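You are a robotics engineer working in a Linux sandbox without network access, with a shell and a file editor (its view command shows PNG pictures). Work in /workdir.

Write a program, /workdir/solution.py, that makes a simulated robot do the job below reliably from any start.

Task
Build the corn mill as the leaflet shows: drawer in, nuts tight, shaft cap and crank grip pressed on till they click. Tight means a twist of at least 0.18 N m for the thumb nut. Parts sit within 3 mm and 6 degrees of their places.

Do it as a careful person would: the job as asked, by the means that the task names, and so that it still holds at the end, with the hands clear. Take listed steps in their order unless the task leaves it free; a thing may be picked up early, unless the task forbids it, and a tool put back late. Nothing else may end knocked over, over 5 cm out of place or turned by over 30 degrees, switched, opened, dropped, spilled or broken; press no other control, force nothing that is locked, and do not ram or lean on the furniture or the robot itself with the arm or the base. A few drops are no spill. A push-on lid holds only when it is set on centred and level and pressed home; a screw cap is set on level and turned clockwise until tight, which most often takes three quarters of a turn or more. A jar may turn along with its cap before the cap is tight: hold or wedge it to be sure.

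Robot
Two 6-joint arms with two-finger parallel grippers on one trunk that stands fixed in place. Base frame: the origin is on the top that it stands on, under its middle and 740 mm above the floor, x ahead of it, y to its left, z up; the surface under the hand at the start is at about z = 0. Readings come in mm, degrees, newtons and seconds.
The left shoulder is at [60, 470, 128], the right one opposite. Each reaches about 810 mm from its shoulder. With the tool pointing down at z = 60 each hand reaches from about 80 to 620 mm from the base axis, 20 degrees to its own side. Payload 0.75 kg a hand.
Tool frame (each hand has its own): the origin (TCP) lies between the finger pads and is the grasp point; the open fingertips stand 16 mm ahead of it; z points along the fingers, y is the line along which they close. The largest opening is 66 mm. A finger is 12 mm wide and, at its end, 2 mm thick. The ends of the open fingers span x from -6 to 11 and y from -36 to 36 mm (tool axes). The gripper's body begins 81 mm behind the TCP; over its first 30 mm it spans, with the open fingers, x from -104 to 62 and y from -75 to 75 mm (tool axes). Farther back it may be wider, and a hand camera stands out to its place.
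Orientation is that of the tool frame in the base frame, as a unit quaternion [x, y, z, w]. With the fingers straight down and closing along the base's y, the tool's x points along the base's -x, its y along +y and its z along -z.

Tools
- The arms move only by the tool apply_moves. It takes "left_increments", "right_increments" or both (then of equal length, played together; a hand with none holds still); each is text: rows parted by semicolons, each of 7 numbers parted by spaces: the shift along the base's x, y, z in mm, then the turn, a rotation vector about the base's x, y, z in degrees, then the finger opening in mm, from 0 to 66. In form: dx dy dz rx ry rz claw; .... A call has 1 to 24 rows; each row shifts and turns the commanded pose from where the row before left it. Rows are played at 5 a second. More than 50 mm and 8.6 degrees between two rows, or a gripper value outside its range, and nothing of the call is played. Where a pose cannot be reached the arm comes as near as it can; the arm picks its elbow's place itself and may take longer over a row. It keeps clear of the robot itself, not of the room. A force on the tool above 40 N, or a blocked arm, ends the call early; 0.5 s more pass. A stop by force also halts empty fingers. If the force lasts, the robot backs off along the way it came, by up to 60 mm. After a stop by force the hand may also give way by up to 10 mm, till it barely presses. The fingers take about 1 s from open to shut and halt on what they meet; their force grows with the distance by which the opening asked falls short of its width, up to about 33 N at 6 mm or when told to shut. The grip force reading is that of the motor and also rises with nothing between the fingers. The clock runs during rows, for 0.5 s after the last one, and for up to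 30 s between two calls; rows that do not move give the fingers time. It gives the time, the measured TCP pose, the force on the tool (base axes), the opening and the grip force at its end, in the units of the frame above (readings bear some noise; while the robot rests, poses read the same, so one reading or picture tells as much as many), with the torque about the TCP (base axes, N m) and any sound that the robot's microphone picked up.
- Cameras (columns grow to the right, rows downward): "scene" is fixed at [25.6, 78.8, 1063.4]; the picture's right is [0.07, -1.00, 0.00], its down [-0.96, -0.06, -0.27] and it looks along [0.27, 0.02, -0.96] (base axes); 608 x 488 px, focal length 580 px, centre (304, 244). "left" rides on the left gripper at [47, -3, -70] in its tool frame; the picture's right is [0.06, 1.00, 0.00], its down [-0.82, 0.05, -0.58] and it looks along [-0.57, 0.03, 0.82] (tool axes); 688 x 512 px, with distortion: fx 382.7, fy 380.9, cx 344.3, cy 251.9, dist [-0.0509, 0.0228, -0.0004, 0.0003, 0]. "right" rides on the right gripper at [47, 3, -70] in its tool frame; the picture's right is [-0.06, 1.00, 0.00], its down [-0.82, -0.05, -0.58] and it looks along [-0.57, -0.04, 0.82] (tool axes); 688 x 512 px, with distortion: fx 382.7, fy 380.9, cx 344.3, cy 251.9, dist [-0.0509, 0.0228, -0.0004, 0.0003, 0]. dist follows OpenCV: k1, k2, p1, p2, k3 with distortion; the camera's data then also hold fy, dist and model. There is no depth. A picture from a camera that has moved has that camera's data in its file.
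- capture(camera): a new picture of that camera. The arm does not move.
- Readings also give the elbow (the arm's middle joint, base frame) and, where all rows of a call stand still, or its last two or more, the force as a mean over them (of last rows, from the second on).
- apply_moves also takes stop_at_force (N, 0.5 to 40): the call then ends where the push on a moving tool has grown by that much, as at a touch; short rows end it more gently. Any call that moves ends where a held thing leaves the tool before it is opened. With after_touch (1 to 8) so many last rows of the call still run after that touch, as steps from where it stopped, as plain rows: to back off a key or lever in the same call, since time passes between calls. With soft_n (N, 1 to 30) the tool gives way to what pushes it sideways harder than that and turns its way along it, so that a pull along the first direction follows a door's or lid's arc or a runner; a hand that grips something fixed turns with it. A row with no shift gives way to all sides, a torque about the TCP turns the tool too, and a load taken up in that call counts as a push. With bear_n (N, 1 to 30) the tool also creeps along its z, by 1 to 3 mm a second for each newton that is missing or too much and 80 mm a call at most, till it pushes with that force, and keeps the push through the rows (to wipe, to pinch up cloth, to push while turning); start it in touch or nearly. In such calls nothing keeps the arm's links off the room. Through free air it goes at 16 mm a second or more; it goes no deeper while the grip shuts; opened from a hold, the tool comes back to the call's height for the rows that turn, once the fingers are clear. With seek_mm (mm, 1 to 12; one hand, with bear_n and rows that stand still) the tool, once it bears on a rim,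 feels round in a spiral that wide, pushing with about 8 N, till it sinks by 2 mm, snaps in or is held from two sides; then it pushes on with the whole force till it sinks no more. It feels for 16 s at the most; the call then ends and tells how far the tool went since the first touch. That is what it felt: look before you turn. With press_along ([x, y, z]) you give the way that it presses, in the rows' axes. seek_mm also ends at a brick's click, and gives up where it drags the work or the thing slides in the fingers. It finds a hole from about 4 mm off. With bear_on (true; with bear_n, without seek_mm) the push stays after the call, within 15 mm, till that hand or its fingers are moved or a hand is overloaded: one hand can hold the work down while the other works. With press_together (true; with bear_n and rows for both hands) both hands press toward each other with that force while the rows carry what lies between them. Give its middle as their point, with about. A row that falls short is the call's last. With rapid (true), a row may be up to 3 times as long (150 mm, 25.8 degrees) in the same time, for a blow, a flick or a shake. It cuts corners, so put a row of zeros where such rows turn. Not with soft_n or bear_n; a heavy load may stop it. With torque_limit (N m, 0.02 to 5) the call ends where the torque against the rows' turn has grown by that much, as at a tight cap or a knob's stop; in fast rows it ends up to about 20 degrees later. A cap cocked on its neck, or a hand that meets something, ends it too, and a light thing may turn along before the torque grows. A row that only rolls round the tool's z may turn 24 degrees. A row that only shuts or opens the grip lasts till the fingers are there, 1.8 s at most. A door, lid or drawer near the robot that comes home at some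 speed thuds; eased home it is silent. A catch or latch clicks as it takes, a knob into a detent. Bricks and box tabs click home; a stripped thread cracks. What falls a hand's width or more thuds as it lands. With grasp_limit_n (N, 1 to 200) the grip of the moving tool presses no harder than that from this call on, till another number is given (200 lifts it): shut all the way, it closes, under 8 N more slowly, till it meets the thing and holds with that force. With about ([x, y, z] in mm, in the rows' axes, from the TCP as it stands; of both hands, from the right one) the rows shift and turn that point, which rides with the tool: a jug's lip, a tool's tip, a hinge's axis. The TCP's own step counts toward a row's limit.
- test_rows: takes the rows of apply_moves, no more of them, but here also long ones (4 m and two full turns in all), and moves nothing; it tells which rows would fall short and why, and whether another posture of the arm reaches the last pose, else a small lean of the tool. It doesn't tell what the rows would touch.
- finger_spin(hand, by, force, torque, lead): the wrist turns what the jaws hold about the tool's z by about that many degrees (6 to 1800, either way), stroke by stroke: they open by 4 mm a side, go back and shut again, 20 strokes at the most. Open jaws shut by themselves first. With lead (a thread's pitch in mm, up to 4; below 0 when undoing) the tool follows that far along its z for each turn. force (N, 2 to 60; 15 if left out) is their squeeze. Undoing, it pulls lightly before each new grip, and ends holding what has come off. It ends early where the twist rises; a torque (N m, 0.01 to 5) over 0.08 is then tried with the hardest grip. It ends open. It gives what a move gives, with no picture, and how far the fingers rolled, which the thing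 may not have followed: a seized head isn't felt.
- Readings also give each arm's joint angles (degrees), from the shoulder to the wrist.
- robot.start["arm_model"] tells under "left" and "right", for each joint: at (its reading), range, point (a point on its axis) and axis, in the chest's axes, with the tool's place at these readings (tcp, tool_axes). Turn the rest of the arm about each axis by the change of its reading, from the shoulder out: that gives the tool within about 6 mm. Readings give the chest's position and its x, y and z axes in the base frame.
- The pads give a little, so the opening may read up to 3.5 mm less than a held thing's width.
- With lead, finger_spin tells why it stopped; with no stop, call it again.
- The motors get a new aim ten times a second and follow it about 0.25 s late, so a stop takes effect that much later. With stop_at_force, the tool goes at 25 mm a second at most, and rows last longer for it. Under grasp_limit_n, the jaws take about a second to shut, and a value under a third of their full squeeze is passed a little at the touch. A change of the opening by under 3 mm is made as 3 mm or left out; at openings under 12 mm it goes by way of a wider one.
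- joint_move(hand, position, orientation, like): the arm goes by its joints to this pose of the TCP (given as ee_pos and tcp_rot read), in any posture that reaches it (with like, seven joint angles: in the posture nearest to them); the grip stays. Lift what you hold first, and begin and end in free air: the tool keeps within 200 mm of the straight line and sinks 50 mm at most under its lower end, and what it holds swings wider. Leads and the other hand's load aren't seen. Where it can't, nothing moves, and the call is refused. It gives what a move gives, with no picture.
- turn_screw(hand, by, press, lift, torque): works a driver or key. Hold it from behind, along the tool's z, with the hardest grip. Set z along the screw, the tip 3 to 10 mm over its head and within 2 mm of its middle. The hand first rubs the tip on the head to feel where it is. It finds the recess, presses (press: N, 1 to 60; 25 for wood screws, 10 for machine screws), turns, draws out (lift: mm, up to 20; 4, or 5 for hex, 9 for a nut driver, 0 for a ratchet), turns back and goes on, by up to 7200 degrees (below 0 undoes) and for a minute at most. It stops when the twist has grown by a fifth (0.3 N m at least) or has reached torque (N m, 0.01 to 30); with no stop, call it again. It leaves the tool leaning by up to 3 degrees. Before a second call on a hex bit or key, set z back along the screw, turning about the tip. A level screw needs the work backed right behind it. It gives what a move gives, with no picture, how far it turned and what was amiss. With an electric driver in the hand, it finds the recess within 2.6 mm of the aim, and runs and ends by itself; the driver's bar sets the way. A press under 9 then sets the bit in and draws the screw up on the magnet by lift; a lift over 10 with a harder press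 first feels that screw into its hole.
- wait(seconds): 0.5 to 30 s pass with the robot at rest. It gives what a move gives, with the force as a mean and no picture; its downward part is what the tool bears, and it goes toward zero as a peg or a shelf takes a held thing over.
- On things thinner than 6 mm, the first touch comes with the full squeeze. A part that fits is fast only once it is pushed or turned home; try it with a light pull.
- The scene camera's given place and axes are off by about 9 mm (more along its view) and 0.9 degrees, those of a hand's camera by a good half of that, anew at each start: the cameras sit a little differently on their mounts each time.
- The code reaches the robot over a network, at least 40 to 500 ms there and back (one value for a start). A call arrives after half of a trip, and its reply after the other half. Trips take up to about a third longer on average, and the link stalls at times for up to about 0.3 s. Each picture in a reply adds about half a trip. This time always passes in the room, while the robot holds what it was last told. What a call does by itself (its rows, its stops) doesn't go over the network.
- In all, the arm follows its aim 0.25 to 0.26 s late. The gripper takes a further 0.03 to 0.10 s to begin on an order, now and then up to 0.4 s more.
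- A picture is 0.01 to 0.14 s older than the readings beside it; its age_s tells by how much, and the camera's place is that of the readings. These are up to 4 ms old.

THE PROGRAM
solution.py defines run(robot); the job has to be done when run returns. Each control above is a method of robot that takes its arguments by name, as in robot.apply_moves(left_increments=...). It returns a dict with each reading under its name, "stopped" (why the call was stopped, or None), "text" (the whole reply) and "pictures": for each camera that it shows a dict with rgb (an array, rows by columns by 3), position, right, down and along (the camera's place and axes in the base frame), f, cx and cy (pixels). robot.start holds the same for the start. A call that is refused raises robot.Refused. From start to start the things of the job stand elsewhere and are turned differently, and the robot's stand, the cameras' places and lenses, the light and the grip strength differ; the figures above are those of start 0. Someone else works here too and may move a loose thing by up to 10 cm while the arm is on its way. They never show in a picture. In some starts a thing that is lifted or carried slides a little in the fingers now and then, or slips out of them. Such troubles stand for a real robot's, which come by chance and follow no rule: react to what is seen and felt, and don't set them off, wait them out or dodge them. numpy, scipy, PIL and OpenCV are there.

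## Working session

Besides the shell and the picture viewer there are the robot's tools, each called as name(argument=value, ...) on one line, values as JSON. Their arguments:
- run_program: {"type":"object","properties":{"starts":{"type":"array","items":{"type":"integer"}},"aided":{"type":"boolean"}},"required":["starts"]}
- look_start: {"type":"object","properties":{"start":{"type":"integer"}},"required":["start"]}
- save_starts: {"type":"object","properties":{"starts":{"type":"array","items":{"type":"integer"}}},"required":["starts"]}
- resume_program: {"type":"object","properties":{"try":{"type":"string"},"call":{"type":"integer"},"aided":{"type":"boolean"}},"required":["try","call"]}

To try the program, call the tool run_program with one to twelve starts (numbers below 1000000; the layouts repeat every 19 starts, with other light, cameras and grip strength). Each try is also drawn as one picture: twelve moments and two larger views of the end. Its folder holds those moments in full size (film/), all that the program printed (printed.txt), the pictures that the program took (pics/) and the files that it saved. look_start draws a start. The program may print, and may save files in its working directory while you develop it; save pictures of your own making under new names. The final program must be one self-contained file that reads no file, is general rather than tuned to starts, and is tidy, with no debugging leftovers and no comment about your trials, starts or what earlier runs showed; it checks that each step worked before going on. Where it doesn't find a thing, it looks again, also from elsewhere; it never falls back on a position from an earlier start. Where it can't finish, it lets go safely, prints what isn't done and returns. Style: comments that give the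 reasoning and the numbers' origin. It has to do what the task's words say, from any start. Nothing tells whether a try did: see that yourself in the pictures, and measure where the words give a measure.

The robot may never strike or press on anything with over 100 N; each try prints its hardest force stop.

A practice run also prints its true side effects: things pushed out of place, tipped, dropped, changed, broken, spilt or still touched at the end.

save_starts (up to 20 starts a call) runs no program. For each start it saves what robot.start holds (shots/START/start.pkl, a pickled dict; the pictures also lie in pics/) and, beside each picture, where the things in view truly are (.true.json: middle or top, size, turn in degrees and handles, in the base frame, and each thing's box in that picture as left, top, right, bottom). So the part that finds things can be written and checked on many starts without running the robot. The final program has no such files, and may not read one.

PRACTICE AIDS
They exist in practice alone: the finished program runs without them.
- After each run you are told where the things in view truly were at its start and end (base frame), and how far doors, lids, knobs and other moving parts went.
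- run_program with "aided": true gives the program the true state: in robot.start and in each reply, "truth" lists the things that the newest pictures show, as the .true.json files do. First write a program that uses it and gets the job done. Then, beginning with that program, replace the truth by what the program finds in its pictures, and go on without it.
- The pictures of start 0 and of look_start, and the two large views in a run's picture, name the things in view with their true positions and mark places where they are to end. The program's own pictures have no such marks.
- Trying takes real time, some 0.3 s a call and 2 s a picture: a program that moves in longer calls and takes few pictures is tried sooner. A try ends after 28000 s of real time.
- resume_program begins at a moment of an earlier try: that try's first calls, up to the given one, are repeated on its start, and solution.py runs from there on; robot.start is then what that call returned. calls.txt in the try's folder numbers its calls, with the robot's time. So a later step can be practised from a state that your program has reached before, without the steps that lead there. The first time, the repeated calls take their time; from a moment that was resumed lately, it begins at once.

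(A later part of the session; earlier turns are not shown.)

```bash
cd /workdir && cat src/79_stand.py src/80_job.py
```

```text
# ------------------------------------------------------------------------------- placing the body

class Stand(Hands):
    """Brings the body to where the left hand can work on it from straight above."""

    def plan_stand(self, with_lane, gain):
        """The points over which to slide the body to the best stand. That is 300 to 370 mm from
        the left shoulder, near a place for handing over and, at first, has a free lane in front
        of its opening. The drawer passes over the trays' rims, so those may lie in the lane."""
        arm, now = self.left, self.mill.place
        fitted = [part for part in self.parts if part.fitted]
        blocks = self.blocks(self.mill, *fitted)
        xs, ys = (now[k, 3] + 8 * np.arange(np.ceil((a - now[k, 3]) / 8), (b - now[k, 3]) / 8)
                  for k, a, b in ((0, 100, 560), (1, -140, 400)))
        stands = grid(xs, ys)
        outline = np.vstack([skin(MILL)[::2]] + [carry(part.seat, skin(DRAWER))[::2] for part in fitted if part.kind is DRAWER])
        outline = cv2.convexHull(outline[:, :2].astype(np.float32))[:, 0]
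        foot = np.vstack([np.linspace(a, b, 1 + int(np.linalg.norm(b - a) / 14), False) for a, b in zip(outline, np.roll(outline, 1, 0))])
        space = np.min([table_room(stands + now[:3, :2] @ p, blocks) for p in foot], axis=0)

        reach = np.linalg.norm((stands - arm.shoulder)[:, :2], axis=1)
        moved = np.linalg.norm((stands - now[:3, 3])[:, :2], axis=1)
        cost = 3 * np.maximum(0, reach - 370) + 3 * np.maximum(0, 300 - reach) + 0.3 * moved + gain * (moved > 1)
        cost += self.spots(stands, blocks)[1].min(axis=1) + 2 * np.maximum(0, 30 - space) + 9999 * ((space < 12) & (moved > 1) | (reach > (520 if with_lane else 420)))
        if with_lane:
            drawer = next(part for part in self.parts if part.kind is DRAWER)
            beside = self.blocks(self.mill, drawer, *self.trays)
            lane = np.min([table_room(stands + now[:3, :3] @ p, beside) for p in grid(range(-52, 53, 26), range(-225, -64, 20))], axis=0)
            hand = np.linalg.norm((stands + now[:3, :3] @ (0, -195, 0) - arm.shoulder)[:, :2], axis=1)
            cost += 4 * np.maximum(0, 30 - lane) + 2 * np.maximum(0, hand - 500) + 9999 * ((lane < 10) | (hand < 220) | (hand > 555))

        least, chart = min(space[moved.argmin()] - 2, 12), space.reshape(len(xs), len(ys)).astype(np.float32)

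        def free(a, b):
            cells = (np.linspace(a, b, 30)[..., :2] - (xs[0], ys[0])) / 8
            return cv2.remap(chart, cells[..., ::-1].reshape(30, -1, 2).astype(np.float32), None, cv2.INTER_LINEAR,
                             borderMode=cv2.BORDER_REPLICATE).min(axis=0) >= least

        corners = stands[free(now[:3, 3], stands) & (space > 12)]
        for k in np.argsort(cost)[:300]:
            if cost[k] > 9000:
                break
            if free(now[:3, 3], stands[k]).all():
                return [stands[k]] if moved[k] > 1 else []
            through = corners[free(corners, stands[k])] if len(corners) else corners
            if len(through):
                detour = np.linalg.norm(through - now[:3, 3], axis=1) + np.linalg.norm(through - stands[k], axis=1)
                return [through[(detour - 3 * np.minimum(table_room(through, blocks), 120)).argmin()], stands[k]]
        raise Trouble("there is no free place for the mill")

    def grasp_to_slide(self, way):
        """The tool pose, in the body's frame, and the post that it takes: the pin, or a rod where
        the pin is out of reach. The hand stands upright and closes along the pull: so the pads
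        cannot slip off, and they keep the body from tipping."""
        arm, mill, options = self.left, self.mill, []
        others = self.blocks(mill)
        for x in (0, ROD, -ROD):
            rods = mill.blocks()[[k for k, at in ((4, ROD), (5, -ROD)) if at != x]]
            for yaw, lean in itertools.product((*range(-120, -59, 10), *range(60, 121, 10)), (0, 8, 16)):
                tool = pinch(carry(mill.place, (x, 0, 90 + lean / 3)), bearing(way) + yaw, lean)
                if self.clear(arm, tool, 26, np.vstack([rods, others])) > 2.5:
                    cost = abs(x) + abs(abs(yaw) - 90) + 3 * lean + abs(arm.joints_for(tool, 601.0)[5]) / 10
                    options.append((cost, inverse(mill.place) @ tool, x))
        if not options:
            raise Trouble("the mill's body is out of reach")
        return min(options, key=lambda option: option[0])[1:]

    def slide_mill(self, to):
        """The body weighs some 2.5 kg, too much to lift, so it is drawn over the table."""
        arm, mill = self.left, self.mill
        grasp, post = self.grasp_to_slide(to - mill.at)
        self.clear_for(arm)
        self.travel(arm, raised(arm, mill.place @ grasp, 215), 26)
        self.mill_picture(arm)
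        tool, way = mill.place @ grasp, (to - mill.at) * (1, 1, 0)
        way *= min(1.0, (90 if post else 140) / np.linalg.norm(way))    # it turns as it goes, most when drawn by a rod
        for rise in (60, 35, 12):
            arm.go(raised(arm, tool, tool[2, 3] + rise), 20)
        arm.settle(tool, within=1.5, tries=3)
        if not 4 < arm.grip(0) < 13:
            arm.grip(26)
            raise Trouble("the fingers did not close on the mill's pin")
        lead, along, stopped = np.array([0, 0, 8.0]), unit(way), True
        for _ in range(30):
            gone = arm.tool[:3, 3] - tool[:3, 3]
            left = (way - gone) @ along
            if left < 6 or gone[2] > 9 or arm.width < 3:
                break
            # The hand draws up by some 10 N, which eases the friction, and its order runs ahead.
            if stopped:
                arm.move(shifted(tool, gone * (1, 1, 0) + lead[2] * UP), 8, learn=False)
            aim = tool[:3, 3] + along * (gone @ along + min(left, 20))
            stopped = arm.move(pose(tool[:3, :3], aim + lead), 6, learn=False)
            miss = (aim - arm.tool[:3, 3]) * (1, 1, 0)
            lead = lead + np.clip(0.6 * miss, -8, 8) * (not stopped)
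            lead[2] = np.clip(lead[2] + 0.4 * (arm.force[2] + 11), 0, 18)
            note("pull", bool(stopped), left, gone[2], lead, arm.force, arm.width)
        moved = (arm.tool[:3, 3] - tool[:3, 3]) * (1, 1, 0)
        arm.go(shifted(tool, moved), 10, learn=False)
        arm.relax()
        arm.grip(30)
        self.put_mill(shifted(mill.place, moved))
        self.mark = None
        arm.go(shifted(arm.tool, 50 * UP), 20)
        arm.go(raised(arm, arm.tool, 225), 30)
        view = self.look_at(arm, mill.at + 60 * UP, 0, 215)
        if view is not None:
            turned = [nudged(mill.place, np.r_[np.zeros(5), yaw], carry(mill.place, (post, 0, 0))) for yaw in range(-85, 86, 5)]
            self.put_mill(levelled(max((slide(view, BODY, T, 12, blur=2) for T in turned), key=lambda t: t[1])[0], 0.0))
            note("turned", yaw_of(mill.place) - yaw_of(turned[17]))
        if view is None or not self.sight_mill(view, True):
            self.lose_mill()
            raise Trouble("the mill is not seen after sliding it")

    def place_mill(self, with_lane):
        if self.mill.place is None:
            self.find_mill()
        # The longer it takes, the more a stand has to gain over the present one.
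        for gain in (70, 70, 110, 170, 250, 400, 800, 2000):
            stops = self.plan_stand(with_lane, gain)
            note("stand", self.mill.at[:2], *(p[:2] for p in stops))
            if not stops:
                return
            self.slide_mill(stops[0])


# ---------------------------------------------------------------------------------------- the job

DRAWER_SEAT = upright(0, -17.5, 13.3)
SHAFT_TOP = 216.0     # with the shaft on its spring
CRANK_YAW = -30.0     # in the leaflet's view from above it points 30 degrees to the front of the bridge
# Sideways offsets (mm) to try, one after the other, when a hole does not take its pin.
PROBES = [np.zeros(3)] * 2 + [r * heading(a + 20 * r) for r, step in ((1.2, 90), (2.4, 60)) for a in range(0, 360, step)]


def at(x, z, yaw=0.0):
    return upright(x, 0, z, yaw)


class Job(Stand):
    def ready(self, thing):
        """See to it that the mill and a part are known, and the part in the left hand's reach."""
        if self.mill.place is None:
            self.find_mill()
        if thing.place is None:
            self.search([thing], thing.haunt[:3] * (1, 1, 0))
        if self.left.range_to(thing.at) > 560:
            self.hand_over(thing)

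    def seat(self, thing, seat):
        thing.seat, thing.place = seat, self.mill.place @ seat

    # The drawer

    def pusher(self, y, z=30.0):
        """The easiest pose with the fingertips at a point in front of the drawer's knob."""
        blocks = self.blocks(*self.trays, *(part for part in self.parts if part.kind is DRAWER))
        tools = [pinch(carry(self.mill.place, (0, y, z)), yaw_of(self.mill.place) + 90 + yaw) for yaw in (0, 180, 90, -90)]
        costs = [self.awkwardness(self.left, tool, 30, 0, blocks) + 8 * k for k, tool in enumerate(tools)]
        if min(costs) == np.inf:
            raise Trouble("the left hand cannot get in front of the drawer")
        return tools[int(np.argmin(costs))]

    def front_picture(self):
        """A picture of the mill's front from as straight before it as the wrist can turn."""
        arm, knob = self.left, carry(self.mill.place, (0, -80, 10))
        for aside in (0, 25, -25, 50, -50, 70, -70):
            toward = yaw_of(self.mill.place) + 90 + aside
            point = knob - 30 * heading(toward)
            side = wrap(toward - bearing(point - arm.shoulder))
            view = self.look_at(arm, point, side, 125) if abs(side) < 160 else None
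            if view is not None:
                return self.checked(view)
        raise Trouble("the mill's front cannot be looked at")

    def feed_drawer(self, drawer):
        """Hold the drawer by its front wall and feed it into the opening, which leaves it only 2 mm
        all round, out of the camera's sight. So it goes in askew, an upper corner first, with 6 mm
        of room. That corner is then borne against the opening's, where it stays while the
        drawer is set straight. The deck stops the inner finger when 34 mm are still to go."""
        arm = self.left

        def inside(depth, out=-2.0, askew=0.0):
            corner = pose(turn([0, 0, 6 * askew]) @ turn([-10 * askew, 0, 0]), (53.3 + min(out, 1.5), depth - 65, 66 + out))
            return self.mill.place @ corner @ pose(at=(-51, -70.5, -49))

        self.ready(drawer)
        self.place_mill(True)
        self.front_picture()
        hold, _ = self.choose(arm, drawer, [inside(-14, -6, 1)], 40)
        self.pick(arm, drawer, hold)
        self.travel(arm, shifted(inside(-16, -6, 1), 30 * UP) @ inverse(arm.hold))
        self.check_held(snap(arm))
        arm.go(inside(-12, -6, 1) @ inverse(arm.hold), 15)
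        arm.settle(inside(-8, -6, 1) @ inverse(arm.hold), carry(arm.hold, (51, 70, 49)), 0.9, 5)
        for stage in ((7, -6, 1), (7, 3, 1), (12, 3, 0.6), (18, 2, 0.3), (28, 0, 0), (22, -2, 0)):
            arm.go(inside(*stage) @ inverse(arm.hold), 8, learn=False)
            note("feed", stage, gap(inverse(self.mill.place) @ arm.tool @ arm.hold, inverse(self.mill.place) @ inside(*stage)), arm.force)
        # If it is in, the opening's sides keep the wrist from swinging it.
        lags = []
        for angle in (4, -8, 4):
            arm.roll(angle, 2)
            lags.append(arm.order[5] - arm.q[5])
        note("swing", np.array(lags))
        for depth in (45, 65, 84):
            arm.go(inside(depth, -2.5) @ inverse(arm.hold), 12, learn=False)
            note("feed", depth, gap(inverse(self.mill.place) @ arm.tool @ arm.hold, inverse(self.mill.place) @ inside(depth)), arm.force)
        self.let_go(arm, 50)
        self.seat(drawer, shifted(DRAWER_SEAT, (0, -36, 0)))

    def drawer_gap(self, drawer):
        """How far the drawer stands out, or None if it is not seen in the opening."""
        view, home = self.front_picture(), self.mill.place @ DRAWER_SEAT
        behind, doubt = self.screens(view, drawer), doubt_at(home, home, (0.7, 9.0, 0.5), (0.3, 0.3, 0.7))
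        starts = [home @ pose(at=(0, -y, 0)) for y in range(0, 53, 4)]
        found = max((fit([view], DRAWER.shape, T, doubt, behind, (4, 2)) for T in starts), key=lambda f: f.share)
        off = -carry(inverse(home), found.place[:3, 3])[1]
        note("drawer gap", off, found.share, found.count, view=view, items=[(DRAWER.shape, found.place, behind)])
        return off if found.share > 0.4 and found.count > 20 else None

    def put_drawer_in(self, drawer):
        """Feed the drawer in, push it home by its knob with the shut fingers, and see that it is."""
        arm = self.left
        if not drawer.fitted:
            self.feed_drawer(drawer)
        if self.mill.place is None:
            self.find_mill()
        for give in (5.0, 8.0, 12.0):
            start = drawer.seat[1, 3] - 98
            tool, inward = self.pusher(start), self.mill.place[:3, 1]
            self.travel(arm, tool, 0)
            left = arm.advance(shifted(tool, (-96 - start) * inward), inward, 6.0, give, press=True, learn=False)
            note("push", left, arm.force)
            arm.go(shifted(arm.tool, 15 * UP - 20 * inward), 20)
            off = self.drawer_gap(drawer)
            if off is None:
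                drawer.lose()
                raise Trouble("the drawer is not seen in its opening")
            self.seat(drawer, shifted(DRAWER_SEAT, (0, -off * (off > 1.5), 0)))
            if off <= 1.5:
                return
        raise Trouble("the drawer does not close")

    # Parts that go on from above

    def thread(self, seat, gate):
        """Bring the held part's hole over the tip of a pin, at the height `gate`, and down past it."""
        arm, above = self.left, gate - seat[2, 3]
        for probe in PROBES:
            self.check_held(self.mill_picture(arm))
            goal = shifted(self.mill.place @ seat, probe) @ inverse(arm.hold)
            arm.settle(shifted(goal, (above + 3) * UP), arm.hold[:3, 3], 0.6, 7)
            note("over", gap(arm.tool, shifted(goal, (above + 3) * UP)))
            left = arm.advance(shifted(goal, (above - 8) * UP), -UP, 2.5, 7.0, learn=False)
            note("gate", gate, probe[:2], left, arm.force)
            if left < 4:
                return
            arm.go(shifted(goal, (above + 8) * UP), 10, learn=False)
        raise Trouble(f"the {arm.held.kind.name} does not go over its pin")

    def bring(self, thing, seat, gates, cost=lambda tool: 0.0):
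        """Fetch a part and lower it over the pins' tips, at the heights `gates`, onto a seat in the
        mill. Tell that seat, turned as the part has been set on."""
        arm = self.left
        self.ready(thing)
        places = [self.mill.place @ seat @ upright(0, 0, 0, yaw) for yaw in np.arange(0, 360, thing.kind.period)]
        inward, rise = self.mill.at - places[0][:3, 3], gates[0] - seat[2, 3] + 10

        def costs(tool):
            # Off the middle, the camera should look toward the mill so as to see enough of it.
            away = abs(wrap(bearing(-tool[:3, 0]) - bearing(inward))) if np.hypot(*inward[:2]) > 20 else 0.0
            return cost(tool) + away / 8

        hold, place = self.choose(arm, thing, places, rise, costs)
        seat = inverse(self.mill.place) @ place
        self.pick(arm, thing, hold)
        self.travel(arm, shifted(self.mill.place @ seat, rise * UP) @ inverse(arm.hold))
        for gate in gates:
            goal = shifted(self.mill.place @ seat, (gate - seat[2, 3] + 10) * UP) @ inverse(arm.hold)
            if arm.tool[2, 3] > goal[2, 3] + 8:
                arm.go(goal, 12, learn=False)
            self.thread(seat, gate)
        goal = self.mill.place @ seat @ inverse(arm.hold)
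        if arm.tool[2, 3] > goal[2, 3] + 14:
            arm.go(shifted(goal, 8 * UP), 10, learn=False)
        left = arm.advance(goal, -UP, 3.0, 8.0, learn=False)
        note("seat", left, arm.force)
        if left > 6:
            raise Trouble(f"the {thing.kind.name} sticks {left:.0f} mm above its seat")
        return seat

    def release(self, thing, seat, rise=30.0):
        """Let go of a part on the mill, and see that it sits."""
        arm = self.left
        self.let_go(arm, rise)
        self.seat(thing, seat)
        found = self.sight_fitted(self.mill_picture(arm), thing)

    def stack(self, thing, seat, gates, fall=0.0):
        """Set a part on. Where the hand cannot follow it right down, it slides the last `fall` mm."""
        self.release(thing, shifted(self.bring(thing, shifted(seat, fall * UP), gates), -fall * UP))

    def screw_on(self, nut, seat):
        """The nut slides down its rod till 7 mm above the bridge, where it takes the thread, of
        about 1.1 mm pitch. From there it is turned by strokes of the wrist."""
        arm = self.left

        def grip_anew(height, roll):
            arm.relax()
            arm.grip(NUT.width + 9)
            arm.roll(roll - arm.q[5])
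            tool = pointing(carry(self.mill.place @ seat, (0, 0, height + 20)), bearing(-arm.tool[:3, 0]))
            arm.settle(tool, (0, 0, 10), 0.7, 3)
            arm.grip(0)

        self.bring(nut, shifted(seat, 9 * UP), [ROD_TOP], lambda tool: 99 * (180 - lean_of(tool)))
        turned = 0.0
        for _ in range(14):
            grip_anew(max(0.0, 7 - turned / 315), 166)
            before = arm.q[5]
            stopped = arm.roll(-166 - before, torque_limit=0.12)
            turned += before - arm.q[5]
            note("stroke", turned, stopped, arm.width)
            if stopped and (turned > 1900 or before - arm.q[5] < 40):
                break
        else:
            raise Trouble("the thumb nut turns without getting tight")
        # The last joint gives by a degree for each 0.08 N m, so its lag shows the twist.
        grip_anew(0, max(arm.q[5], -120))
        for _ in range(8):
            arm.roll(-3, 1.5)
            note("tight", arm.q[5], arm.q[5] - arm.order[5], np.array(arm.reply["left_wrist_torque"]) * 100)
            if arm.q[5] - arm.order[5] > 4:
                break
        self.release(nut, seat)

    def fit_crank(self, crank, seat):
        """The crank's hexagon has only 2 degrees of play. So it is borne down on the shaft's and
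        turned till it drops on, within a sixth of a turn; then both are turned to their place."""
        arm = self.left
        rest = shifted(seat, 19 * UP) @ upright(0, 0, 0, -30)
        self.bring(crank, rest, [SHAFT_TOP], lambda tool: 0 if arm.joints_for(tool, 601.0) is None else max(0, abs(arm.joints_for(tool, 601.0)[5]) - 80))

        def aim(yaw, z):
            return self.mill.place @ seat @ upright(0, 0, z, yaw) @ inverse(arm.hold)

        def height():
            return (inverse(self.mill.place @ seat) @ arm.tool @ arm.hold)[2, 3]

        for yaw in (*range(-30, 41, 5), *range(35, -41, -5)):
            arm.go(aim(yaw, 9), 5, learn=False)
            note("hex", yaw, height(), arm.force)
            if height() < 13.5:
                break
        else:
            raise Trouble("the crank does not drop on the shaft's hexagon")
        left = arm.advance(aim(yaw, 0), -UP, 3.0, 8.0, learn=False)
        note("crank seat", left)
        if left > 5:
            raise Trouble("the crank sticks on the shaft")
        arm.go(aim(0, 1), 10, learn=False)
        self.check_held(self.mill_picture(arm))
        arm.go(aim(0, 1), 10, learn=False)
        self.release(crank, seat)

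    def press_on(self, thing, seat, gate):
        """Set a push fit on its pin and press, about 3 N harder each time, till it snaps."""
        arm = self.left
        seat = shifted(self.bring(thing, shifted(seat, 2 * UP), [gate]), -2 * UP)
        snaps, goal = arm.snaps, self.mill.place @ seat @ inverse(arm.hold)
        for depth in np.arange(3, 34, 3):
            stopped = arm.move(shifted(goal, -depth * UP), 10, learn=False)
            note("press", depth, gap(arm.tool, goal)[:3], arm.force, arm.reply.get("heard"))
            if arm.snaps > snaps or stopped:
                break
        self.release(thing, seat)
        if arm.snaps == snaps:
            raise Trouble(f"the {thing.kind.name} does not snap on")

    # The whole

    def steps(self):
        drawer, spring, shaft, ring, hopper, pillar, other_pillar, bridge, nut, other_nut, collar, crank, grip, cap = self.parts
        crank_seat = at(0, 188, CRANK_YAW)
        return [("find the parts", self.find_all),
                ("put the drawer in", self.put_drawer_in, drawer),
                ("place the body", self.place_mill, False),
                ("set the spring on", self.stack, spring, at(0, 76), [PIN_TOP], 9),
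                ("set the burr shaft on", self.stack, shaft, at(0, 90), [PIN_TOP]),
                ("set the ring burr on", self.stack, ring, at(0, 76), [SHAFT_TOP, 117], 23),
                ("set the hopper on", self.stack, hopper, at(0, 86), [SHAFT_TOP, 116]),
                ("set the first pillar on", self.stack, pillar, at(ROD, 76), [ROD_TOP]),
                ("set the second pillar on", self.stack, other_pillar, at(-ROD, 76), [ROD_TOP]),
                ("set the bridge on", self.stack, bridge, at(0, 154), [SHAFT_TOP, ROD_TOP]),
                ("tighten the first nut", self.screw_on, nut, at(ROD, 166)),
                ("tighten the second nut", self.screw_on, other_nut, at(-ROD, 166)),
                ("set the collar on", self.stack, collar, at(0, 166), [SHAFT_TOP]),
                ("set the crank on", self.fit_crank, crank, crank_seat),
                ("press the shaft cap on", self.press_on, cap, at(0, 206), SHAFT_TOP),
                ("press the crank grip on", self.press_on, grip, crank_seat @ at(79.5, 5), 209)]

    def recover(self):
        """Empty both hands, setting down what they hold where it stood last, and lift them."""
        for arm in self.arms:
            if arm.held is not None:
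                self.put(arm, arm.rest)
            self.rise(arm)

    def attempt(self, step, *arguments):
        for last in [False] * 5 + [True]:
            try:
                self.recover()
                return step(*arguments)
            except Trouble as trouble:
                note("TROUBLE", trouble)
                if last:
                    raise
```

```bash
cd /workdir && cat dev/devsol.py dev/devlib.py dev/rep.py dev/raw.py dev/ed.py dev/dbg.py dev/blind.py dev/parts2.py dev/all.py
```

```text
import sys; sys.path.insert(0,'/workdir/dev')
from devlib import *
def tell_step(job,rb,thing):
    T=rb.capture(camera='scene').get('truth',[]); B=truth_of(T,'mill body')
    if B and isinstance(thing,Thing):
        for t in T:
            if t['name']==NAMES.get(thing.kind.name,thing.kind.name): note('TRUE',t['name'],carry(inverse(B[0]),t['centre']),t['foot_top_z'],'yaw',wrap(t['yaw']-yaw_of(B[0])),'tilt',t['tilt'])
def run_dev(robot,first=0,last=99,state=None,hook=None):
    if state: state=glob.glob('/workdir/runs/'+state.replace('/','*/'))[0]
    rb=Log(robot,int(state.split('_')[-1][:-4]) if state else 0); k=-1
    try:
        job=restore(state,rb) if state else Job(rb)
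        if hook: hook(job,rb)
        for k,(name,*step) in enumerate(job.steps()):
            if first<=k<=last:
                note('## STEP',k,name); job.attempt(*step); tell_step(job,rb,step[1] if len(step)>1 else None); keep(job,f'{k} {name}')
        print('done')
    except Exception:
        s=traceback.format_exc(); note('EXC',s.splitlines()[-1]); open('exc.txt','w').write(s); print('step',k,s.splitlines()[-1][:150])
    rb.save()
def exp(robot,state,f):
    base=int(state.split('_')[-1][:-4]); rb=Log(robot,base)
    try: f(restore(glob.glob('/workdir/runs/'+state.replace('/','*/'))[0],rb),rb)
    except Exception:
        s=traceback.format_exc(); note('EXC',s.splitlines()[-1]); open('exc.txt','w').write(s); print(s[-500:])
    rb.save()
import sys,glob,pickle,json,time,os,io,traceback
sys.path.insert(0,'/workdir/dev')
NOTES=[]; CTX={}
def fmt(x):
    if isinstance(x,np.ndarray): return '['+' '.join(f'{v:.1f}' for v in x.ravel())+']'
    if isinstance(x,(float,np.floating)): return f'{x:.2f}'
    return str(x)[:110]
def note(*a,view=None,items=None):
    rb=CTX.get('robot'); n=(len(rb.L)-1+rb.base) if rb else 0
    line=f'{n} '+' '.join(fmt(x) for x in a)
    if view is not None and rb:
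        os.makedirs('dbg',exist_ok=True); k=len(NOTES); NOTES.append(1)
        with open('fits.pkl','ab') as f: pickle.dump(dict(name=a[0],n=n,i=len(rb.L)-1,place=view.place,tool=getattr(view,'tool',None),hand=view.arm.hand if hasattr(view,'arm') else None,width=view.arm.width if hasattr(view,'arm') else None,found=[i[1] for i in items],args=a[1:]),f)
        cv2.imwrite(f'dbg/{n:04d}_{k:03d}_{str(a[0]).replace(" ","_")}.jpg',draw(view,[(i[0],i[1],(0,255,0),i[2]) for i in items],2,gam=.75)[:,:,::-1],[1,88])
    if rb:
        with open('notes.txt','a') as f: f.write(line+'\n')
    else: print(line)
for f in sorted(glob.glob(os.environ.get('SRC','/workdir/src')+'/[1-8]*.py')):
    exec(compile(open(f).read(),f,'exec'))
from mont import mont
np.set_printoptions(precision=2,suppress=True,linewidth=200)
class Log:
    def __init__(s,robot,base=0):
        s.r=robot; s.L=[('start',{},robot.start)]; s.start=robot.start; s.Refused=robot.Refused; s.base=base; CTX['robot']=s
    def __getattr__(s,n):
        def f(**k):
            o=getattr(s.r,n)(**k); s.L.append((n,k,o)); return o
        return f
    def save(s):
        for n,k,o in s.L:
            for p in o.get('pictures',{}).values(): p['rgb']=cv2.imencode('.png',np.asarray(p['rgb']))[1]
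        pickle.dump(s.L,open('log.pkl','wb'))
def load(run):
    L=pickle.load(open(glob.glob(f'/workdir/runs/{run}*/log.pkl')[0],'rb'))
    for n,k,o in L:
        for p in o.get('pictures',{}).values():
            if p['rgb'].ndim<3: p['rgb']=cv2.imdecode(p['rgb'],1)
    return L
KINDS={k.name:k for k in list(globals().values()) if isinstance(k,Kind)}
class P(pickle.Pickler):
    def persistent_id(s,o): return o.name if isinstance(o,Kind) else 'robot' if isinstance(o,Log) else None
def keep(job,name):
    rb=CTX['robot']; n=len(rb.L)-1+rb.base
    with open(f'state_{n}.pkl','wb') as f: P(f).dump(job)
    note('== STATE',name,n,'t',job.left.reply['time_s'])
def restore(path,robot):
    class U(pickle.Unpickler):
        def persistent_load(s,i): return robot if i=='robot' else KINDS[i]
    return U(open(path,'rb')).load()
NAMES={'mill body':'mill body','drawer':'meal drawer','spring':'burr spring','pillar':'brass pillar','bridge':'mill bridge','collar':'shaft collar','burr tray':'mill burr tray','drawer tray':'mill drawer tray'}
FIX={'mill body':pose(at=(0,-3,0)),'crank':upright(0,39,0,-90),'bridge':upright(0,0,0,90),'burr tray':upright(0,0,0,90),'drawer tray':upright(0,0,0,90)}
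def truth_of(things,name):
    return [upright(t['centre'][0],t['centre'][1],t['foot_top_z'][0],t['yaw'])@FIX.get(name,np.eye(4)) for t in things if t['name']==NAMES.get(name,name)]
def layout_truth(start):
    B=truth_of(start['truth'],'mill body')[0]
    for s in range(19):
        T=max((json.load(open(f))['things'] for f in glob.glob(f'/workdir/shots/{s}/pics/*.true.json')),key=len)
        if np.abs(gap(truth_of(T,'mill body')[0],B)).max()<3: return T
def fill_from_truth(job,start):
    T=layout_truth(start); used={}
    job.trays[0].place=truth_of(T,'burr tray')[0]
    for t in [job.mill]+job.parts:
        k=used[t.kind.name]=used.get(t.kind.name,-1)+1; t.place=truth_of(T,t.kind.name)[k]
    job.trays[1].place=levelled(job.parts[7].place@pose(at=(-50,70,0)),0)
def tell(job,robot,names=None):
    o=robot.capture(camera='scene'); T=o.get('truth',[]); B=truth_of(T,'mill body')
    for t in T:
        if B and t['name']!='mill body' and np.hypot(*(np.array(t['centre'])-B[0][:3,3])[:2])<110 and (not names or NAMES.get(names,names)==t['name']):
            note('TRUE',t['name'],carry(inverse(B[0]),t['centre']),t['foot_top_z'],'yaw',wrap(t['yaw']-yaw_of(B[0])),'tilt',t['tilt'])
def draw(view,items,scale=2,crop=None,gam=0.7,pad=25):
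    im=(255*(view.rgb/255)**gam).astype('uint8')
    im=cv2.resize(im,None,fx=scale,fy=scale,interpolation=cv2.INTER_CUBIC); allp=[]
    for it in items:
        sh,pl=it[:2]; col=it[2] if len(it)>2 else (0,255,0)
        p,r,w=view.outline(sh,pl,it[3] if len(it)>3 else (),4.0)
        px=view.project(carry(pl,p)); allp.append(px)
        for q in (px+.5)*scale-.5: cv2.circle(im,tuple(np.rint(q*16).astype(int)),12,col,-1,cv2.LINE_AA,4)
    if crop=='auto':
        a=np.vstack(allp)
        if len(a)==0: return im
        lo=np.maximum(a.min(0)-pad,0).astype(int); hi=(a.max(0)+pad).astype(int); crop=(lo[0],lo[1],hi[0],hi[1])
    if crop: im=im[int(crop[1]*scale):int(crop[3]*scale),int(crop[0]*scale):int(crop[2]*scale)]
    return np.ascontiguousarray(im)
def tiles(ims,out,size=440,cols=4):
    o=[]
    for im in ims:
        s=size/max(im.shape[:2]); o.append(cv2.resize(im,None,fx=s,fy=s,interpolation=cv2.INTER_AREA if s<1 else cv2.INTER_CUBIC))
    mont(o,out,cols=cols,rot=False)
_snap=snap
def snap(arm):
    v=_snap(arm); rb=CTX.get('robot')
    if rb:
        with open('fits.pkl','ab') as f: pickle.dump(dict(name='snap',n=len(rb.L)-1+rb.base,i=len(rb.L)-1,place=v.place,tool=v.tool,hand=arm.hand,width=arm.width,found=[],args=()),f)
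    return v
"""replay of recorded fits: recs(run,pat) -> list of dict(view,found,args,n,run)"""
import sys; sys.path.insert(0,'/workdir/dev')
import devlib; from devlib import *
def fits(d):
    out=[]
    if not os.path.exists(d+'/fits.pkl'): return out
    with open(d+'/fits.pkl','rb') as f:
        while True:
            try: out.append(pickle.load(f))
            except EOFError: return out
def recs(run,*pats,most=999):
    out=[]
    for d in sorted(glob.glob(f'/workdir/runs/{run}*')):
        F=[f for f in fits(d) if any(str(f['name']).startswith(p) for p in pats)][:most]
        if not F or not os.path.exists(d+'/log.pkl'): continue
        L=pickle.load(open(d+'/log.pkl','rb'))
        for f in F:
            i=f['i']
            while f['hand'] not in L[i][2].get('pictures',{}): i-=1
            p=dict(L[i][2]['pictures'][f['hand']]); p['rgb']=cv2.imdecode(p['rgb'],1) if p['rgb'].ndim<3 else p['rgb']
            v=View(p,f['place']); v.tool=f['tool']; hide_fingers(v,v.tool,f['width'])
            f.update(view=v,run=os.path.basename(d),truth=L[i][2].get('truth',[]),reply=L[i][2]); out.append(f)
    return out
def calib(make,par,sig,obs,reaches=(4,3,2,2,2)):
    names=list(sig); p0=dict(par); par=dict(par)
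    for reach in reaches:
        H=np.diag([sig[n]**-2. for n in names]); g=np.array([(par[n]-p0[n])/sig[n]**2 for n in names]); keep=[]; allm=[]
        sh={k:make({**par,**({k:par[k]+1e-3} if k else {})}) for k in [None]+names}
        for o in obs:
            pl=o.setdefault('place',o['guess']); view=o['view']
            eye=carry(inverse(pl),view.eye); step=4*np.linalg.norm(eye)/view.focal[0]; s=sh[None]
            P,T,w=s.edges(eye,step); px=view.project(carry(pl,P))
            k=(w>0)&view.shows(px)&~s.blocks(P,unit(eye-P))
            for b in o.get('behind',()): k&=~b.blocks(carry(pl,P),unit(view.eye-carry(pl,P)))
            if k.sum()<4: keep.append(None); continue
            px,n,size=view.trace(carry(pl,P[k]),T[k]@pl[:3,:3].T); off,con=view.edges_near(px,n,reach)
            f=lambda pl,P:((view.project(carry(pl,P))-px)*n).sum(1)
            A=np.column_stack([f(nudged(pl,.02*e),P[k])/.02 for e in np.eye(6)]); b=[]
            for nm in names:
                P2=sh[nm].edges(eye,step)[0]; d=f(pl,P2[k])/1e-3 if len(P2)==len(P) else 0*off
                b.append(np.where(np.abs(d)<100,d,0))
            B=np.column_stack(b); M=-off
            W=w[k]*np.minimum(size/np.median(size),1)*np.clip((con-.02)/.06,0,1)/(1+(off/(.3*reach))**2)**2/1.5**2
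            pr=np.diag(np.asarray(o['doubt'],float)**-2)
            Haa=A.T@(A*W[:,None])+pr; Hab=A.T@(B*W[:,None]); ga=A.T@(W*M)+pr@gap(pl,o['guess'])
            X=np.linalg.solve(Haa,np.c_[Hab,ga]); H=H+B.T@(B*W[:,None])-Hab.T@X[:,:-1]; g=g+B.T@(W*M)-Hab.T@X[:,-1]; keep.append(X)
            o['share']=np.mean((np.abs(M)<1)&(con>.038)); allm.append(M)
        d=-np.linalg.solve(H,g)
        for n,x in zip(names,d): par[n]+=x
        for o,X in zip(obs,keep):
            if X is not None: o['place']=nudged(o['place'],-X[:,-1]-X[:,:-1]@d)
    sd=np.sqrt(np.diag(np.linalg.inv(H)))
    print(len(obs),'share',np.mean([o.get('share',0) for o in obs]).round(2),' '.join(f'{n}={par[n]:.2f}({s:.2f})' for n,s in zip(names,sd)))
    return par
def show(items,size=400,cols=4,scale=3,pad=20,gam=.7):
    """items: (view,shape,place)"""
    tiles([draw(v,[(s,p)],scale,'auto',gam,pad)[::-1,::-1].copy() for v,s,p in items],'/tmp/a.png',size,cols)
import sys,pickle,glob,numpy as np
d=glob.glob(f'/workdir/runs/{sys.argv[1]}*')[0]; L=pickle.load(open(d+'/log.pkl','rb')); base=int(sys.argv[5]) if len(sys.argv)>5 else 0
h=sys.argv[4] if len(sys.argv)>4 else 'left'
for i in range(int(sys.argv[2]),int(sys.argv[3])+1):
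    n,k,o=L[i-base]
    if h+'_ee_pos' not in o: print(i,n,k); continue
    rows=[v for kk,v in k.items() if 'increments' in kk]; s=np.array([r.split() for r in rows[0].split(';')],float) if rows else None
    print(i,n[:5],[kk[0] for kk in k if 'incr' in kk],'' if s is None else (len(s),s[:,:6].sum(0).round(1).tolist(),s[-1,6]),o[h+'_ee_pos'],o[h+'_force'],o[h+'_grip_width'],o[h+'_gripper_force'],o.get('heard') or '',(o['stopped'] or '')[:70])
def sub(f,a,b):
    f='/workdir/src/'+[n for n in __import__('os').listdir('/workdir/src') if n.startswith(str(f)) and n.endswith('.py')][0]
    s=open(f).read(); assert s.count(a)==1,(f,s.count(a),a); open(f,'w').write(s.replace(a,b))
def between(f,a,b,new):
    f='/workdir/src/'+[n for n in __import__('os').listdir('/workdir/src') if n.startswith(str(f)) and n.endswith('.py')][0]
    s=open(f).read(); i=s.index(a); j=s.index(b,i+1) if b else len(s); open(f,'w').write(s[:i]+new+s[j:])
import sys,glob,cv2,numpy as np
# dbg.py run pat1 pat2 ... : montage of debug overlays, cropped round the green dots unless F=1
import os
run=glob.glob(f'/workdir/runs/{sys.argv[1]}*')[0]; fs=[]
for p in sys.argv[2:]: fs+=sorted(glob.glob(f'{run}/dbg/*{p}*'))
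size=int(os.environ.get('S',400)); cols=int(os.environ.get('C',3)); pad=int(os.environ.get('P',60)); out=[]
for f in fs:
    im=cv2.imread(f); g=(im[...,1].astype(int)-np.maximum(im[...,0],im[...,2])>110)
    if g.any() and not os.environ.get('F'):
        y,x=np.nonzero(g); im=im[max(y.min()-pad,0):y.max()+pad,max(x.min()-pad,0):x.max()+pad]
    im=im[::-1,::-1]; s=size/max(im.shape[:2]); im=cv2.resize(im,None,fx=s,fy=s,interpolation=cv2.INTER_AREA if s<1 else cv2.INTER_CUBIC)
    cv2.putText(im,os.path.basename(f)[:-4],(2,12),0,.4,(0,255,255),1); out.append(im)
h=max(i.shape[0] for i in out); W=np.zeros((h*((len(out)+cols-1)//cols),size*min(cols,len(out)),3),'uint8')
for k,i in enumerate(out): W[k//cols*h:k//cols*h+i.shape[0],k%cols*size:k%cols*size+i.shape[1]]=i
cv2.imwrite('/tmp/a.png',W); print(len(out),W.shape)
import sys; sys.path.insert(0,'/workdir/dev')
from fake import *
devlib.note=lambda *a,**k: (a[0]=='stand') and len(a)>2 and print('>'.join(fmt(x) for x in a[1:]).replace('.0',''),end=' ')
for n in map(int,sys.argv[1:]):
    rb,job=blind(n); t=time.time(); print(n,end=' ')
    try:
        for name,f,*a in job.steps()[1:int(os.environ.get('N',99))]: f(*a)
    except Exception as e: print(name,repr(e)[:150],traceback.format_exc().splitlines()[-4:-1] if not isinstance(e,Trouble) else '',end=' ')
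    print('t',round(rb.t),'calls',rb.calls,'pics',rb.pics,'cpu',round(time.time()-t),flush=True)
import sys; sys.path.insert(0,'/workdir/dev')
from rep import *
M={
'spring':(lambda p:Shape([Lathe([(p['b'],0,-1),(p['r']-1,0),(p['r'],1),(p['r'],p['h']-1),(p['r']-1,p['h']),(p['b'],p['h']-1,.7),(p['b'],0,-1)])]),dict(r=7.9,b=5.1,h=14),['r','b']),
'burr shaft':(lambda p:Shape([Lathe([(0,0),(p['r0'],0),(p['r1'],p['z1'],.5),(p['r'],p['z1'],-1),(p['r'],p['z2']),(p['rh'],p['z2'],-1),(p['rh'],p['z3']),(p['rt'],p['z3'],-1),(p['rt'],124.5),(p['rt']-1,126),(0,126)])]),dict(r0=15,r1=8.4,z1=27,r=4.75,z2=100.7,rh=3.9,z3=115,rt=2.8),['r0','r1','z1','r','z2','rh','z3','rt']),
'ring burr':(lambda p:Shape([tube(p['r'],p['b'],40)]),dict(r=23.8,b=16),['r','b']),
'hopper':(lambda p:Shape([Lathe([(p['b'],0,.5),(p['r'],0),(p['r'],p['z1'],-1),(p['r2'],p['z2']),(p['r2'],64,.3),(p['b2'],64,.5),(p['b2'],60,-1),(p['b'],p['z3'],.5),(p['b'],0,.5)])]),dict(r=27.4,b=24.1,z1=32,r2=43.2,z2=59,b2=40.4,z3=34),['r','b','z2','r2','b2','z3']),
'pillar':(lambda p:Shape([tube(p['r'],p['b'],78)]),dict(r=7.9,b=5.2),['r','b']),
'bridge':(lambda p:Shape([box(-p['l'],p['l'],-p['w'],p['w'],0,12,crease=.3,foot=.6)]+[Line(circle(s*p['y'],0,12,p['b'] if s else p['c'])) for s in(-1,0,1)]),dict(l=72,w=12,y=58.1,b=4.9,c=5.7),['w','y','b','c']),
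'collar':(lambda p:Shape([tube(p['r'],p['b'],22)]),dict(r=16.7,b=5.4),['r','b']),
'thumb nut':(lambda p:Shape([tube(p['r'],p['b'],16)]),dict(r=12.4,b=4.1),['r','b']),
'crank grip':(lambda p:Shape([Lathe([(0,0),(p['s'],0),(p['s'],p['z1'],-1),(p['r'],p['z2']),(p['r'],p['z3'],.3),(p['t'],37),(0,37)])]),dict(s=10.9,z1=18,r=15,z2=22,z3=32,t=9),['s','z2','r','z3','t']),
'shaft cap':(lambda p:Shape([Lathe([(0,0),(p['r'],0),(p['r'],p['z']),(p['t'],17),(0,17)])]),dict(r=8.9,z=13.2,t=5),['r','z','t']),
'crank':(lambda p:Shape([Lathe([(0,0),(p['r'],0),(p['r'],p['h'],.4),(0,p['h'])]),Line(circle(0,0,p['h'],p['x'],6)),Prism([(5,p['w']),(5,-p['w'])]+[(p['e']+p['w']*np.sin(a),-p['w']*np.cos(a)) for a in np.radians(range(0,181,30))],0,p['t'],bevel=.8,foot=.6),Lathe([(p['pr'],p['t']),(p['pr'],23),(p['pr']-.7,24),(0,24)],pose(at=(p['l'],0,0)))]),dict(r=10.7,h=16,x=4.46,e=81,w=6.7,t=8.4,pr=3.8,l=79.5),['r','h','x','e','w','t','pr','l']),
'drawer':(lambda p:Shape([box(-p['x'],p['x'],-p['f'],p['b'],0,49,bevel=1.2,crease=.2,foot=.6),Line([(-p['x']+p['t'],-p['f']+p['tf'],49),(p['x']-p['t'],-p['f']+p['tf'],49),(p['x']-p['t'],p['b']-p['t'],49),(-p['x']+p['t'],p['b']-p['t'],49),(-p['x']+p['t'],-p['f']+p['tf'],49)],weight=.5),
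   Lathe([(p['ks'],0),(p['ks'],p['k1'],-1),(p['kr'],p['k2']),(p['kr'],p['k3'],.3),(p['kr']-3,p['k4']),(0,p['k4'])],pose(turn([90,0,0]),(0,-p['f'],p['kz'])))]),dict(x=51,f=48,b=70.5,t=4,tf=4,ks=4.5,k1=9,kr=11,k2=11,k3=19,k4=22,kz=25),['f','t','tf','ks','kr','k2','k3','k4','kz']),
}
if __name__=='__main__':
  run=sys.argv[1]; ims=[]
  for name in sys.argv[2:]:
    name=name.replace('_',' '); mk,par,free=M[name]
    R=[r for r in recs(run,'held '+name,'sight '+name,most=6) if r['name'].split(' ',1)[1]==name]
    if name=='hopper' and run=='024':
        H={(a,b):c for a,b,c in pickle.load(open('/tmp/hop.pkl','rb'))}
        for r in R:
            if H.get((r['run'],r['n'])) is not None: r['found']=[H[r['run'],r['n']]]; r['args']=(1,)
    obs=[dict(view=r['view'],guess=r['found'][0],doubt=[2,2,2,2,2,2] if r['name'][0]=='h' else [4,4,.7,.4,.4,3],r=r) for r in R if r['args'][0]>.35]
    print(name,end=' '); par=calib(mk,par,{k:1.5 for k in free},obs)
    a=[o for o in obs if o['r']['name'][0]=='h']; b=[o for o in obs if o['r']['name'][0]!='h']
    ims+=[(o['view'],mk(par),o['place']) for o in (a[0],a[-1],b[0],b[-1])]
  show(ims,350,4)
import sys,glob,pickle,json,time
sys.path.insert(0,'/workdir/dev')
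for f in sorted(glob.glob('/workdir/src/[1-8]*.py')):
    exec(compile(open(f).read(),f,'exec'))
from mont import mont
np.set_printoptions(precision=2,suppress=True,linewidth=200)
class Log:
    def __init__(s,robot):
        s.r=robot; s.L=[('start',{},robot.start)]; s.start=robot.start; s.Refused=robot.Refused
    def __getattr__(s,n):
        def f(**k):
            o=getattr(s.r,n)(**k); s.L.append((n,k,o)); return o
        return f
    def save(s): pickle.dump(s.L,open('log.pkl','wb'))
def truth_of(o,name):
    return [upright(t['centre'][0],t['centre'][1],t['foot_top_z'][0],t['yaw']) for t in o.get('truth',[]) if t['name']==name]
def draw(view,items,scale=2,crop=None,gam=0.7,pad=25):
    im=(255*(view.rgb/255)**gam).astype('uint8')
    im=cv2.resize(im,None,fx=scale,fy=scale,interpolation=cv2.INTER_CUBIC); allp=[]
    for it in items:
        sh,pl=it[:2]; col=it[2] if len(it)>2 else (0,255,0)
        p,r,w=view.outline(sh,pl,it[3] if len(it)>3 else (),4.0)
        px=view.project(carry(pl,p)); allp.append(px)
        for q in (px+.5)*scale-.5: cv2.circle(im,tuple(np.rint(q*16).astype(int)),12,col,-1,cv2.LINE_AA,4)
    if crop=='auto':
        a=np.vstack(allp)
        if len(a)==0: return im
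        lo=np.maximum(a.min(0)-pad,0).astype(int); hi=(a.max(0)+pad).astype(int); crop=(lo[0],lo[1],hi[0],hi[1])
    if crop: im=im[int(crop[1]*scale):int(crop[3]*scale),int(crop[0]*scale):int(crop[2]*scale)]
    return np.ascontiguousarray(im)
def tiles(ims,out,size=440,cols=4):
    o=[]
    for im in ims:
        s=size/max(im.shape[:2]); o.append(cv2.resize(im,None,fx=s,fy=s,interpolation=cv2.INTER_AREA if s<1 else cv2.INTER_CUBIC))
    mont(o,out,cols=cols,rot=False)
```

```bash
cd /workdir && grep -n -B8 -m1 "TROUBLE the thumb" runs/025_start37/notes.txt | cut -c1-170; grep -n -B6 -m1 "TROUBLE the thumb" runs/025_start41/notes.txt | cut -c1-170; python3 dev/raw.py 025_start41 640 650 | cut -c1-210
```

```text
239-734 stroke 331.20 None 23.90
240-742 stroke 663.70 None 23.90
241-748 stroke 995.70 None 23.90
242-756 stroke 1328.10 None 23.90
243-763 stroke 1660.70 None 23.90
244-771 stroke 1992.90 None 23.90
245-779 stopped stopped in row 15 (left hand): the torque grew by the amount asked; the commanded pose is now the measured one 19.80 [0.6 0.9 1.6]
246-780 stroke 2294.20 stopped in row 15 (left hand): the torque grew by the amount asked; the commanded pose is now the measured one 19.80
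247:787 TROUBLE the thumb nut slipped out of the left hand
193-606 stroke 331.20 None 24.50
194-612 stroke 663.10 None 25.00
195-619 stroke 994.70 None 24.80
196-627 stroke 1327.10 None 24.00
197-635 stroke 1658.60 None 24.00
198-643 stroke 1991.00 None 24.00
199:650 TROUBLE the thumb nut slipped out of the left hand
640 apply ['l'] (2, [-0.4, 0.8, -1.3, 0.2, 0.1, -0.0], np.float64(34.0)) [293.1, 114.9, 188.7] [2.2, -2.3, 5.5] 34.0 0.1  
641 apply ['l'] (2, [-0.5, 1.7, -0.2, 0.2, 0.6, 0.1], np.float64(34.0)) [292.0, 115.0, 187.6] [-1.4, 0.1, 1.7] 34.0 0.0  
642 apply ['l'] (1, [0.0, 0.0, 0.0, 0.0, 0.0, 0.0], np.float64(0.0)) [292.7, 116.3, 187.1] [-3.9, 7.2, -1.2] 24.8 23.2  
643 apply ['l'] (16, [0.0, 0.0, 0.0, -14.0, 3.5, -332.4], np.float64(0.0)) [293.2, 115.7, 185.5] [-3.8, 7.6, -0.3] 24.0 24.0  
644 apply ['l'] (2, [0.9, -0.2, 2.6, -0.3, 0.4, 0.9], np.float64(0.0)) [293.2, 115.7, 185.5] [-4.3, 6.2, -2.2] 24.0 24.0  
645 apply ['l'] (1, [0.0, 0.0, 0.0, 0.0, 0.0, 0.0], np.float64(34.0)) [292.6, 117.3, 185.7] [-5.1, 7.8, -4.2] 34.0 0.0  
646 apply ['l'] (16, [0.0, 0.0, 0.0, 16.5, -1.3, 331.5], np.float64(34.0)) [310.8, 136.7, 184.5] [-7.4, 24.1, -5.9] 33.5 0.1  
647 apply ['l'] (2, [-1.6, -0.4, 7.5, -1.1, -1.5, 1.8], np.float64(34.0)) [289.7, 116.0, 185.2] [-0.2, 0.1, -4.6] 34.8 0.1  
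648 apply ['l'] (2, [3.5, 1.5, 1.0, -0.1, -0.5, 0.3], np.float64(34.0)) [293.2, 115.5, 187.1] [4.8, -7.7, 0.3] 34.8 0.1  
649 apply ['l'] (2, [-0.8, 1.3, -0.0, 0.4, 0.2, -0.3], np.float64(34.0)) [292.6, 117.0, 188.2] [-1.8, 2.3, -5.9] 34.8 0.1  
650 apply ['l'] (1, [0.0, 0.0, 0.0, 0.0, 0.0, 0.0], np.float64(0.0)) [294.6, 123.2, 188.8] [0.7, 1.4, 0.6] 0.0 19.0  
```

```bash
cd /workdir && for s in 38 40 42 43; do echo == $s; grep -h "fitted " runs/025_start$s/notes.txt | cut -d' ' -f3- | cut -c1-70 | tr '\n' ';'; echo; grep -h " tight " runs/025_start$s/notes.txt | cut -d' ' -f3- | tr '\n' ';'; echo; done
```

```text
== 38
spring 0.79 26 [0.0 0.0 -2.3 -0.0 0.1 0.0];burr shaft 0.72 81 [-0.6 0.3 -0.6 0.1 0.2 0.0];ring burr 0.72 109 [0.2 -0.5 0.3 -0.3 0.2 0.0];hopper 0.80 165 [-0.2 0.1 -0.7 0.0 -0.2 -0.0];pillar 0.83 85 [-0.3 0.2 1.3 0.4 -0.5 -0.0];pillar 0.81 81 [0.3 0.3 0.4 -0.4 0.1 -0.0];bridge 0.88 175 [-0.7 -0.0 -1.0 -0.4 0.1 -0.1];thumb nut 0.93 75 [-0.0 0.0 -0.9 -0.3 -0.3 -0.0];thumb nut 0.77 72 [-0.1 -0.1 -0.3 -0.8 0.1 -0.0];collar 0.92 103 [-0.1 -0.3 -0.5 0.8 -0.3 -0.0];crank 0.66 79 [-0.1 0.4 1.6 0.1 -0.3 -1.2];shaft cap 0.92 46 [-0.6 0.5 1.5 0.4 -0.4 0.0];crank grip 0.32 29 [0.0 -0.2 -1.1 0.3 0.3 0.0];
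-87.50 1.76 [-37.0 -11.0 10.0];-89.60 2.66 [-32.0 -6.0 17.0];-91.80 3.46 [-31.0 -11.0 34.0];-94.40 3.86 [-13.0 -15.0 39.0];-97.00 4.26 [-28.0 -9.0 48.0];-24.10 1.72 [-28.0 -27.0 6.0];-27.00 1.82 [-31.0 -10.0 8.0];-29.70 2.12 [25.0 -2.0 10.0];-32.30 2.52 [-28.0 -6.0 13.0];-35.10 2.72 [-12.0 0.0 18.0];-38.10 2.72 [-25.0 -12.0 21.0];-40.80 3.02 [-20.0 -2.0 29.0];-43.50 3.32 [-31.0 -14.0 26.0];
== 40
spring 0.71 34 [-0.1 -0.1 -0.7 -0.2 0.1 0.0];burr shaft 0.74 83 [-0.1 -0.3 1.6 -0.4 -0.2 -0.0];ring burr 0.82 123 [-0.0 -0.4 -1.1 0.0 0.5 -0.0];hopper 0.71 145 [0.3 -0.2 0.6 -0.1 -0.1 0.0];pillar 0.93 93 [-0.1 0.0 1.8 0.8 0.1 0.0];pillar 0.92 93 [0.5 0.4 0.8 -0.7 -0.3 0.0];bridge 0.93 184 [-0.1 0.1 -0.8 0.6 0.1 -0.0];thumb nut 0.85 73 [0.2 0.2 -0.3 -0.2 -0.2 -0.0];thumb nut 0.92 68 [0.1 0.3 -0.8 -0.2 0.0 -0.0];collar 0.91 101 [0.3 0.1 -0.7 0.3 0.2 0.0];crank 0.57 121 [-0.2 -0.2 -0.2 1.3 0.2 -1.0];shaft cap 0.88 45 [-0.7 0.3 1.0 0.5 -0.5 0.0];crank grip 0.94 71 [0.2 -0.6 -0.1 1.3 0.1 -0.0];
-39.00 2.89 [32.0 1.0 24.0];-40.90 3.99 [-7.0 -2.0 37.0];-43.30 4.59 [21.0 20.0 50.0];-120.50 2.13 [-33.0 -11.0 13.0];-122.80 2.83 [-29.0 -18.0 24.0];-125.30 3.33 [-31.0 -17.0 38.0];-127.40 4.23 [-13.0 -21.0 40.0];
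== 42
spring 0.83 40 [0.1 -0.3 0.5 -0.4 0.3 0.0];burr shaft 0.80 91 [0.4 0.3 1.4 -0.6 -0.1 -0.0];ring burr 0.74 99 [0.0 0.5 -0.9 -1.1 -0.2 -0.0];hopper 0.76 164 [0.4 0.1 0.1 -0.2 -0.1 0.0];pillar 0.88 89 [-0.1 -0.2 1.0 0.1 -0.6 -0.0];pillar 0.85 88 [-0.4 0.2 1.0 -0.1 0.7 0.0];bridge 0.98 199 [-0.0 0.2 -0.8 0.1 -0.3 0.2];thumb nut 0.84 79 [0.0 0.0 -0.5 0.2 -0.2 -0.0];thumb nut 0.98 76 [-0.0 -0.0 -0.5 -0.1 0.0 -0.0];collar 0.95 95 [0.2 0.1 -1.3 0.6 0.1 0.0];crank 0.69 88 [-0.1 0.8 1.7 -0.1 0.2 -1.2];shaft cap 0.98 53 [-0.5 0.3 1.4 0.2 -0.6 0.0];crank grip 0.33 31 [-0.2 -0.4 -0.4 0.7 -0.5 0.0];
-102.80 3.92 [-35.0 9.0 35.0];-106.00 3.72 [-9.0 9.0 36.0];-109.20 3.52 [15.0 -11.0 31.0];-112.30 3.42 [8.0 13.0 28.0];-116.60 2.12 [-39.0 -10.0 2.0];-119.60 2.12 [17.0 -13.0 7.0];-122.30 2.42 [29.0 -11.0 12.0];-125.20 2.52 [23.0 -23.0 20.0];-66.20 3.54 [-31.0 -12.0 16.0];-68.80 3.94 [24.0 1.0 29.0];-70.70 5.04 [15.0 -3.0 48.0];
== 43
spring 0.89 41 [-0.4 -0.5 0.4 -0.2 -0.1 -0.0];burr shaft 0.89 106 [0.3 0.5 0.0 0.0 -0.1 0.0];ring burr 0.67 101 [-0.1 -0.4 -0.4 0.2 -0.6 0.0];hopper 0.48 121 [0.2 -0.2 2.9 -0.5 -0.1 -0.0];pillar 0.93 91 [-0.2 0.3 0.8 0.3 -0.4 -0.0];pillar 0.91 90 [-0.2 -0.3 1.1 -0.5 0.4 -0.0];bridge 0.99 186 [0.1 0.7 -0.2 -0.5 -0.6 -0.0];thumb nut 0.95 68 [-0.1 -0.1 -0.8 -0.1 0.0 0.0];thumb nut 0.96 65 [-0.0 -0.0 -0.8 -0.0 -0.1 -0.0];collar 0.89 86 [0.5 -0.0 -1.0 0.4 0.7 0.0];crank 0.53 63 [-0.2 0.7 0.7 -0.3 -0.3 -1.3];shaft cap 0.98 49 [-0.3 0.6 0.9 0.1 -0.0 -0.0];crank grip 0.89 79 [-0.0 -0.2 -0.2 0.0 -2.0 0.0];
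-58.60 3.59 [-6.0 -11.0 24.0];-61.10 4.09 [-35.0 -22.0 32.0];-100.10 3.86 [-25.0 -15.0 27.0];-102.40 4.56 [-1.0 -5.0 32.0];
```

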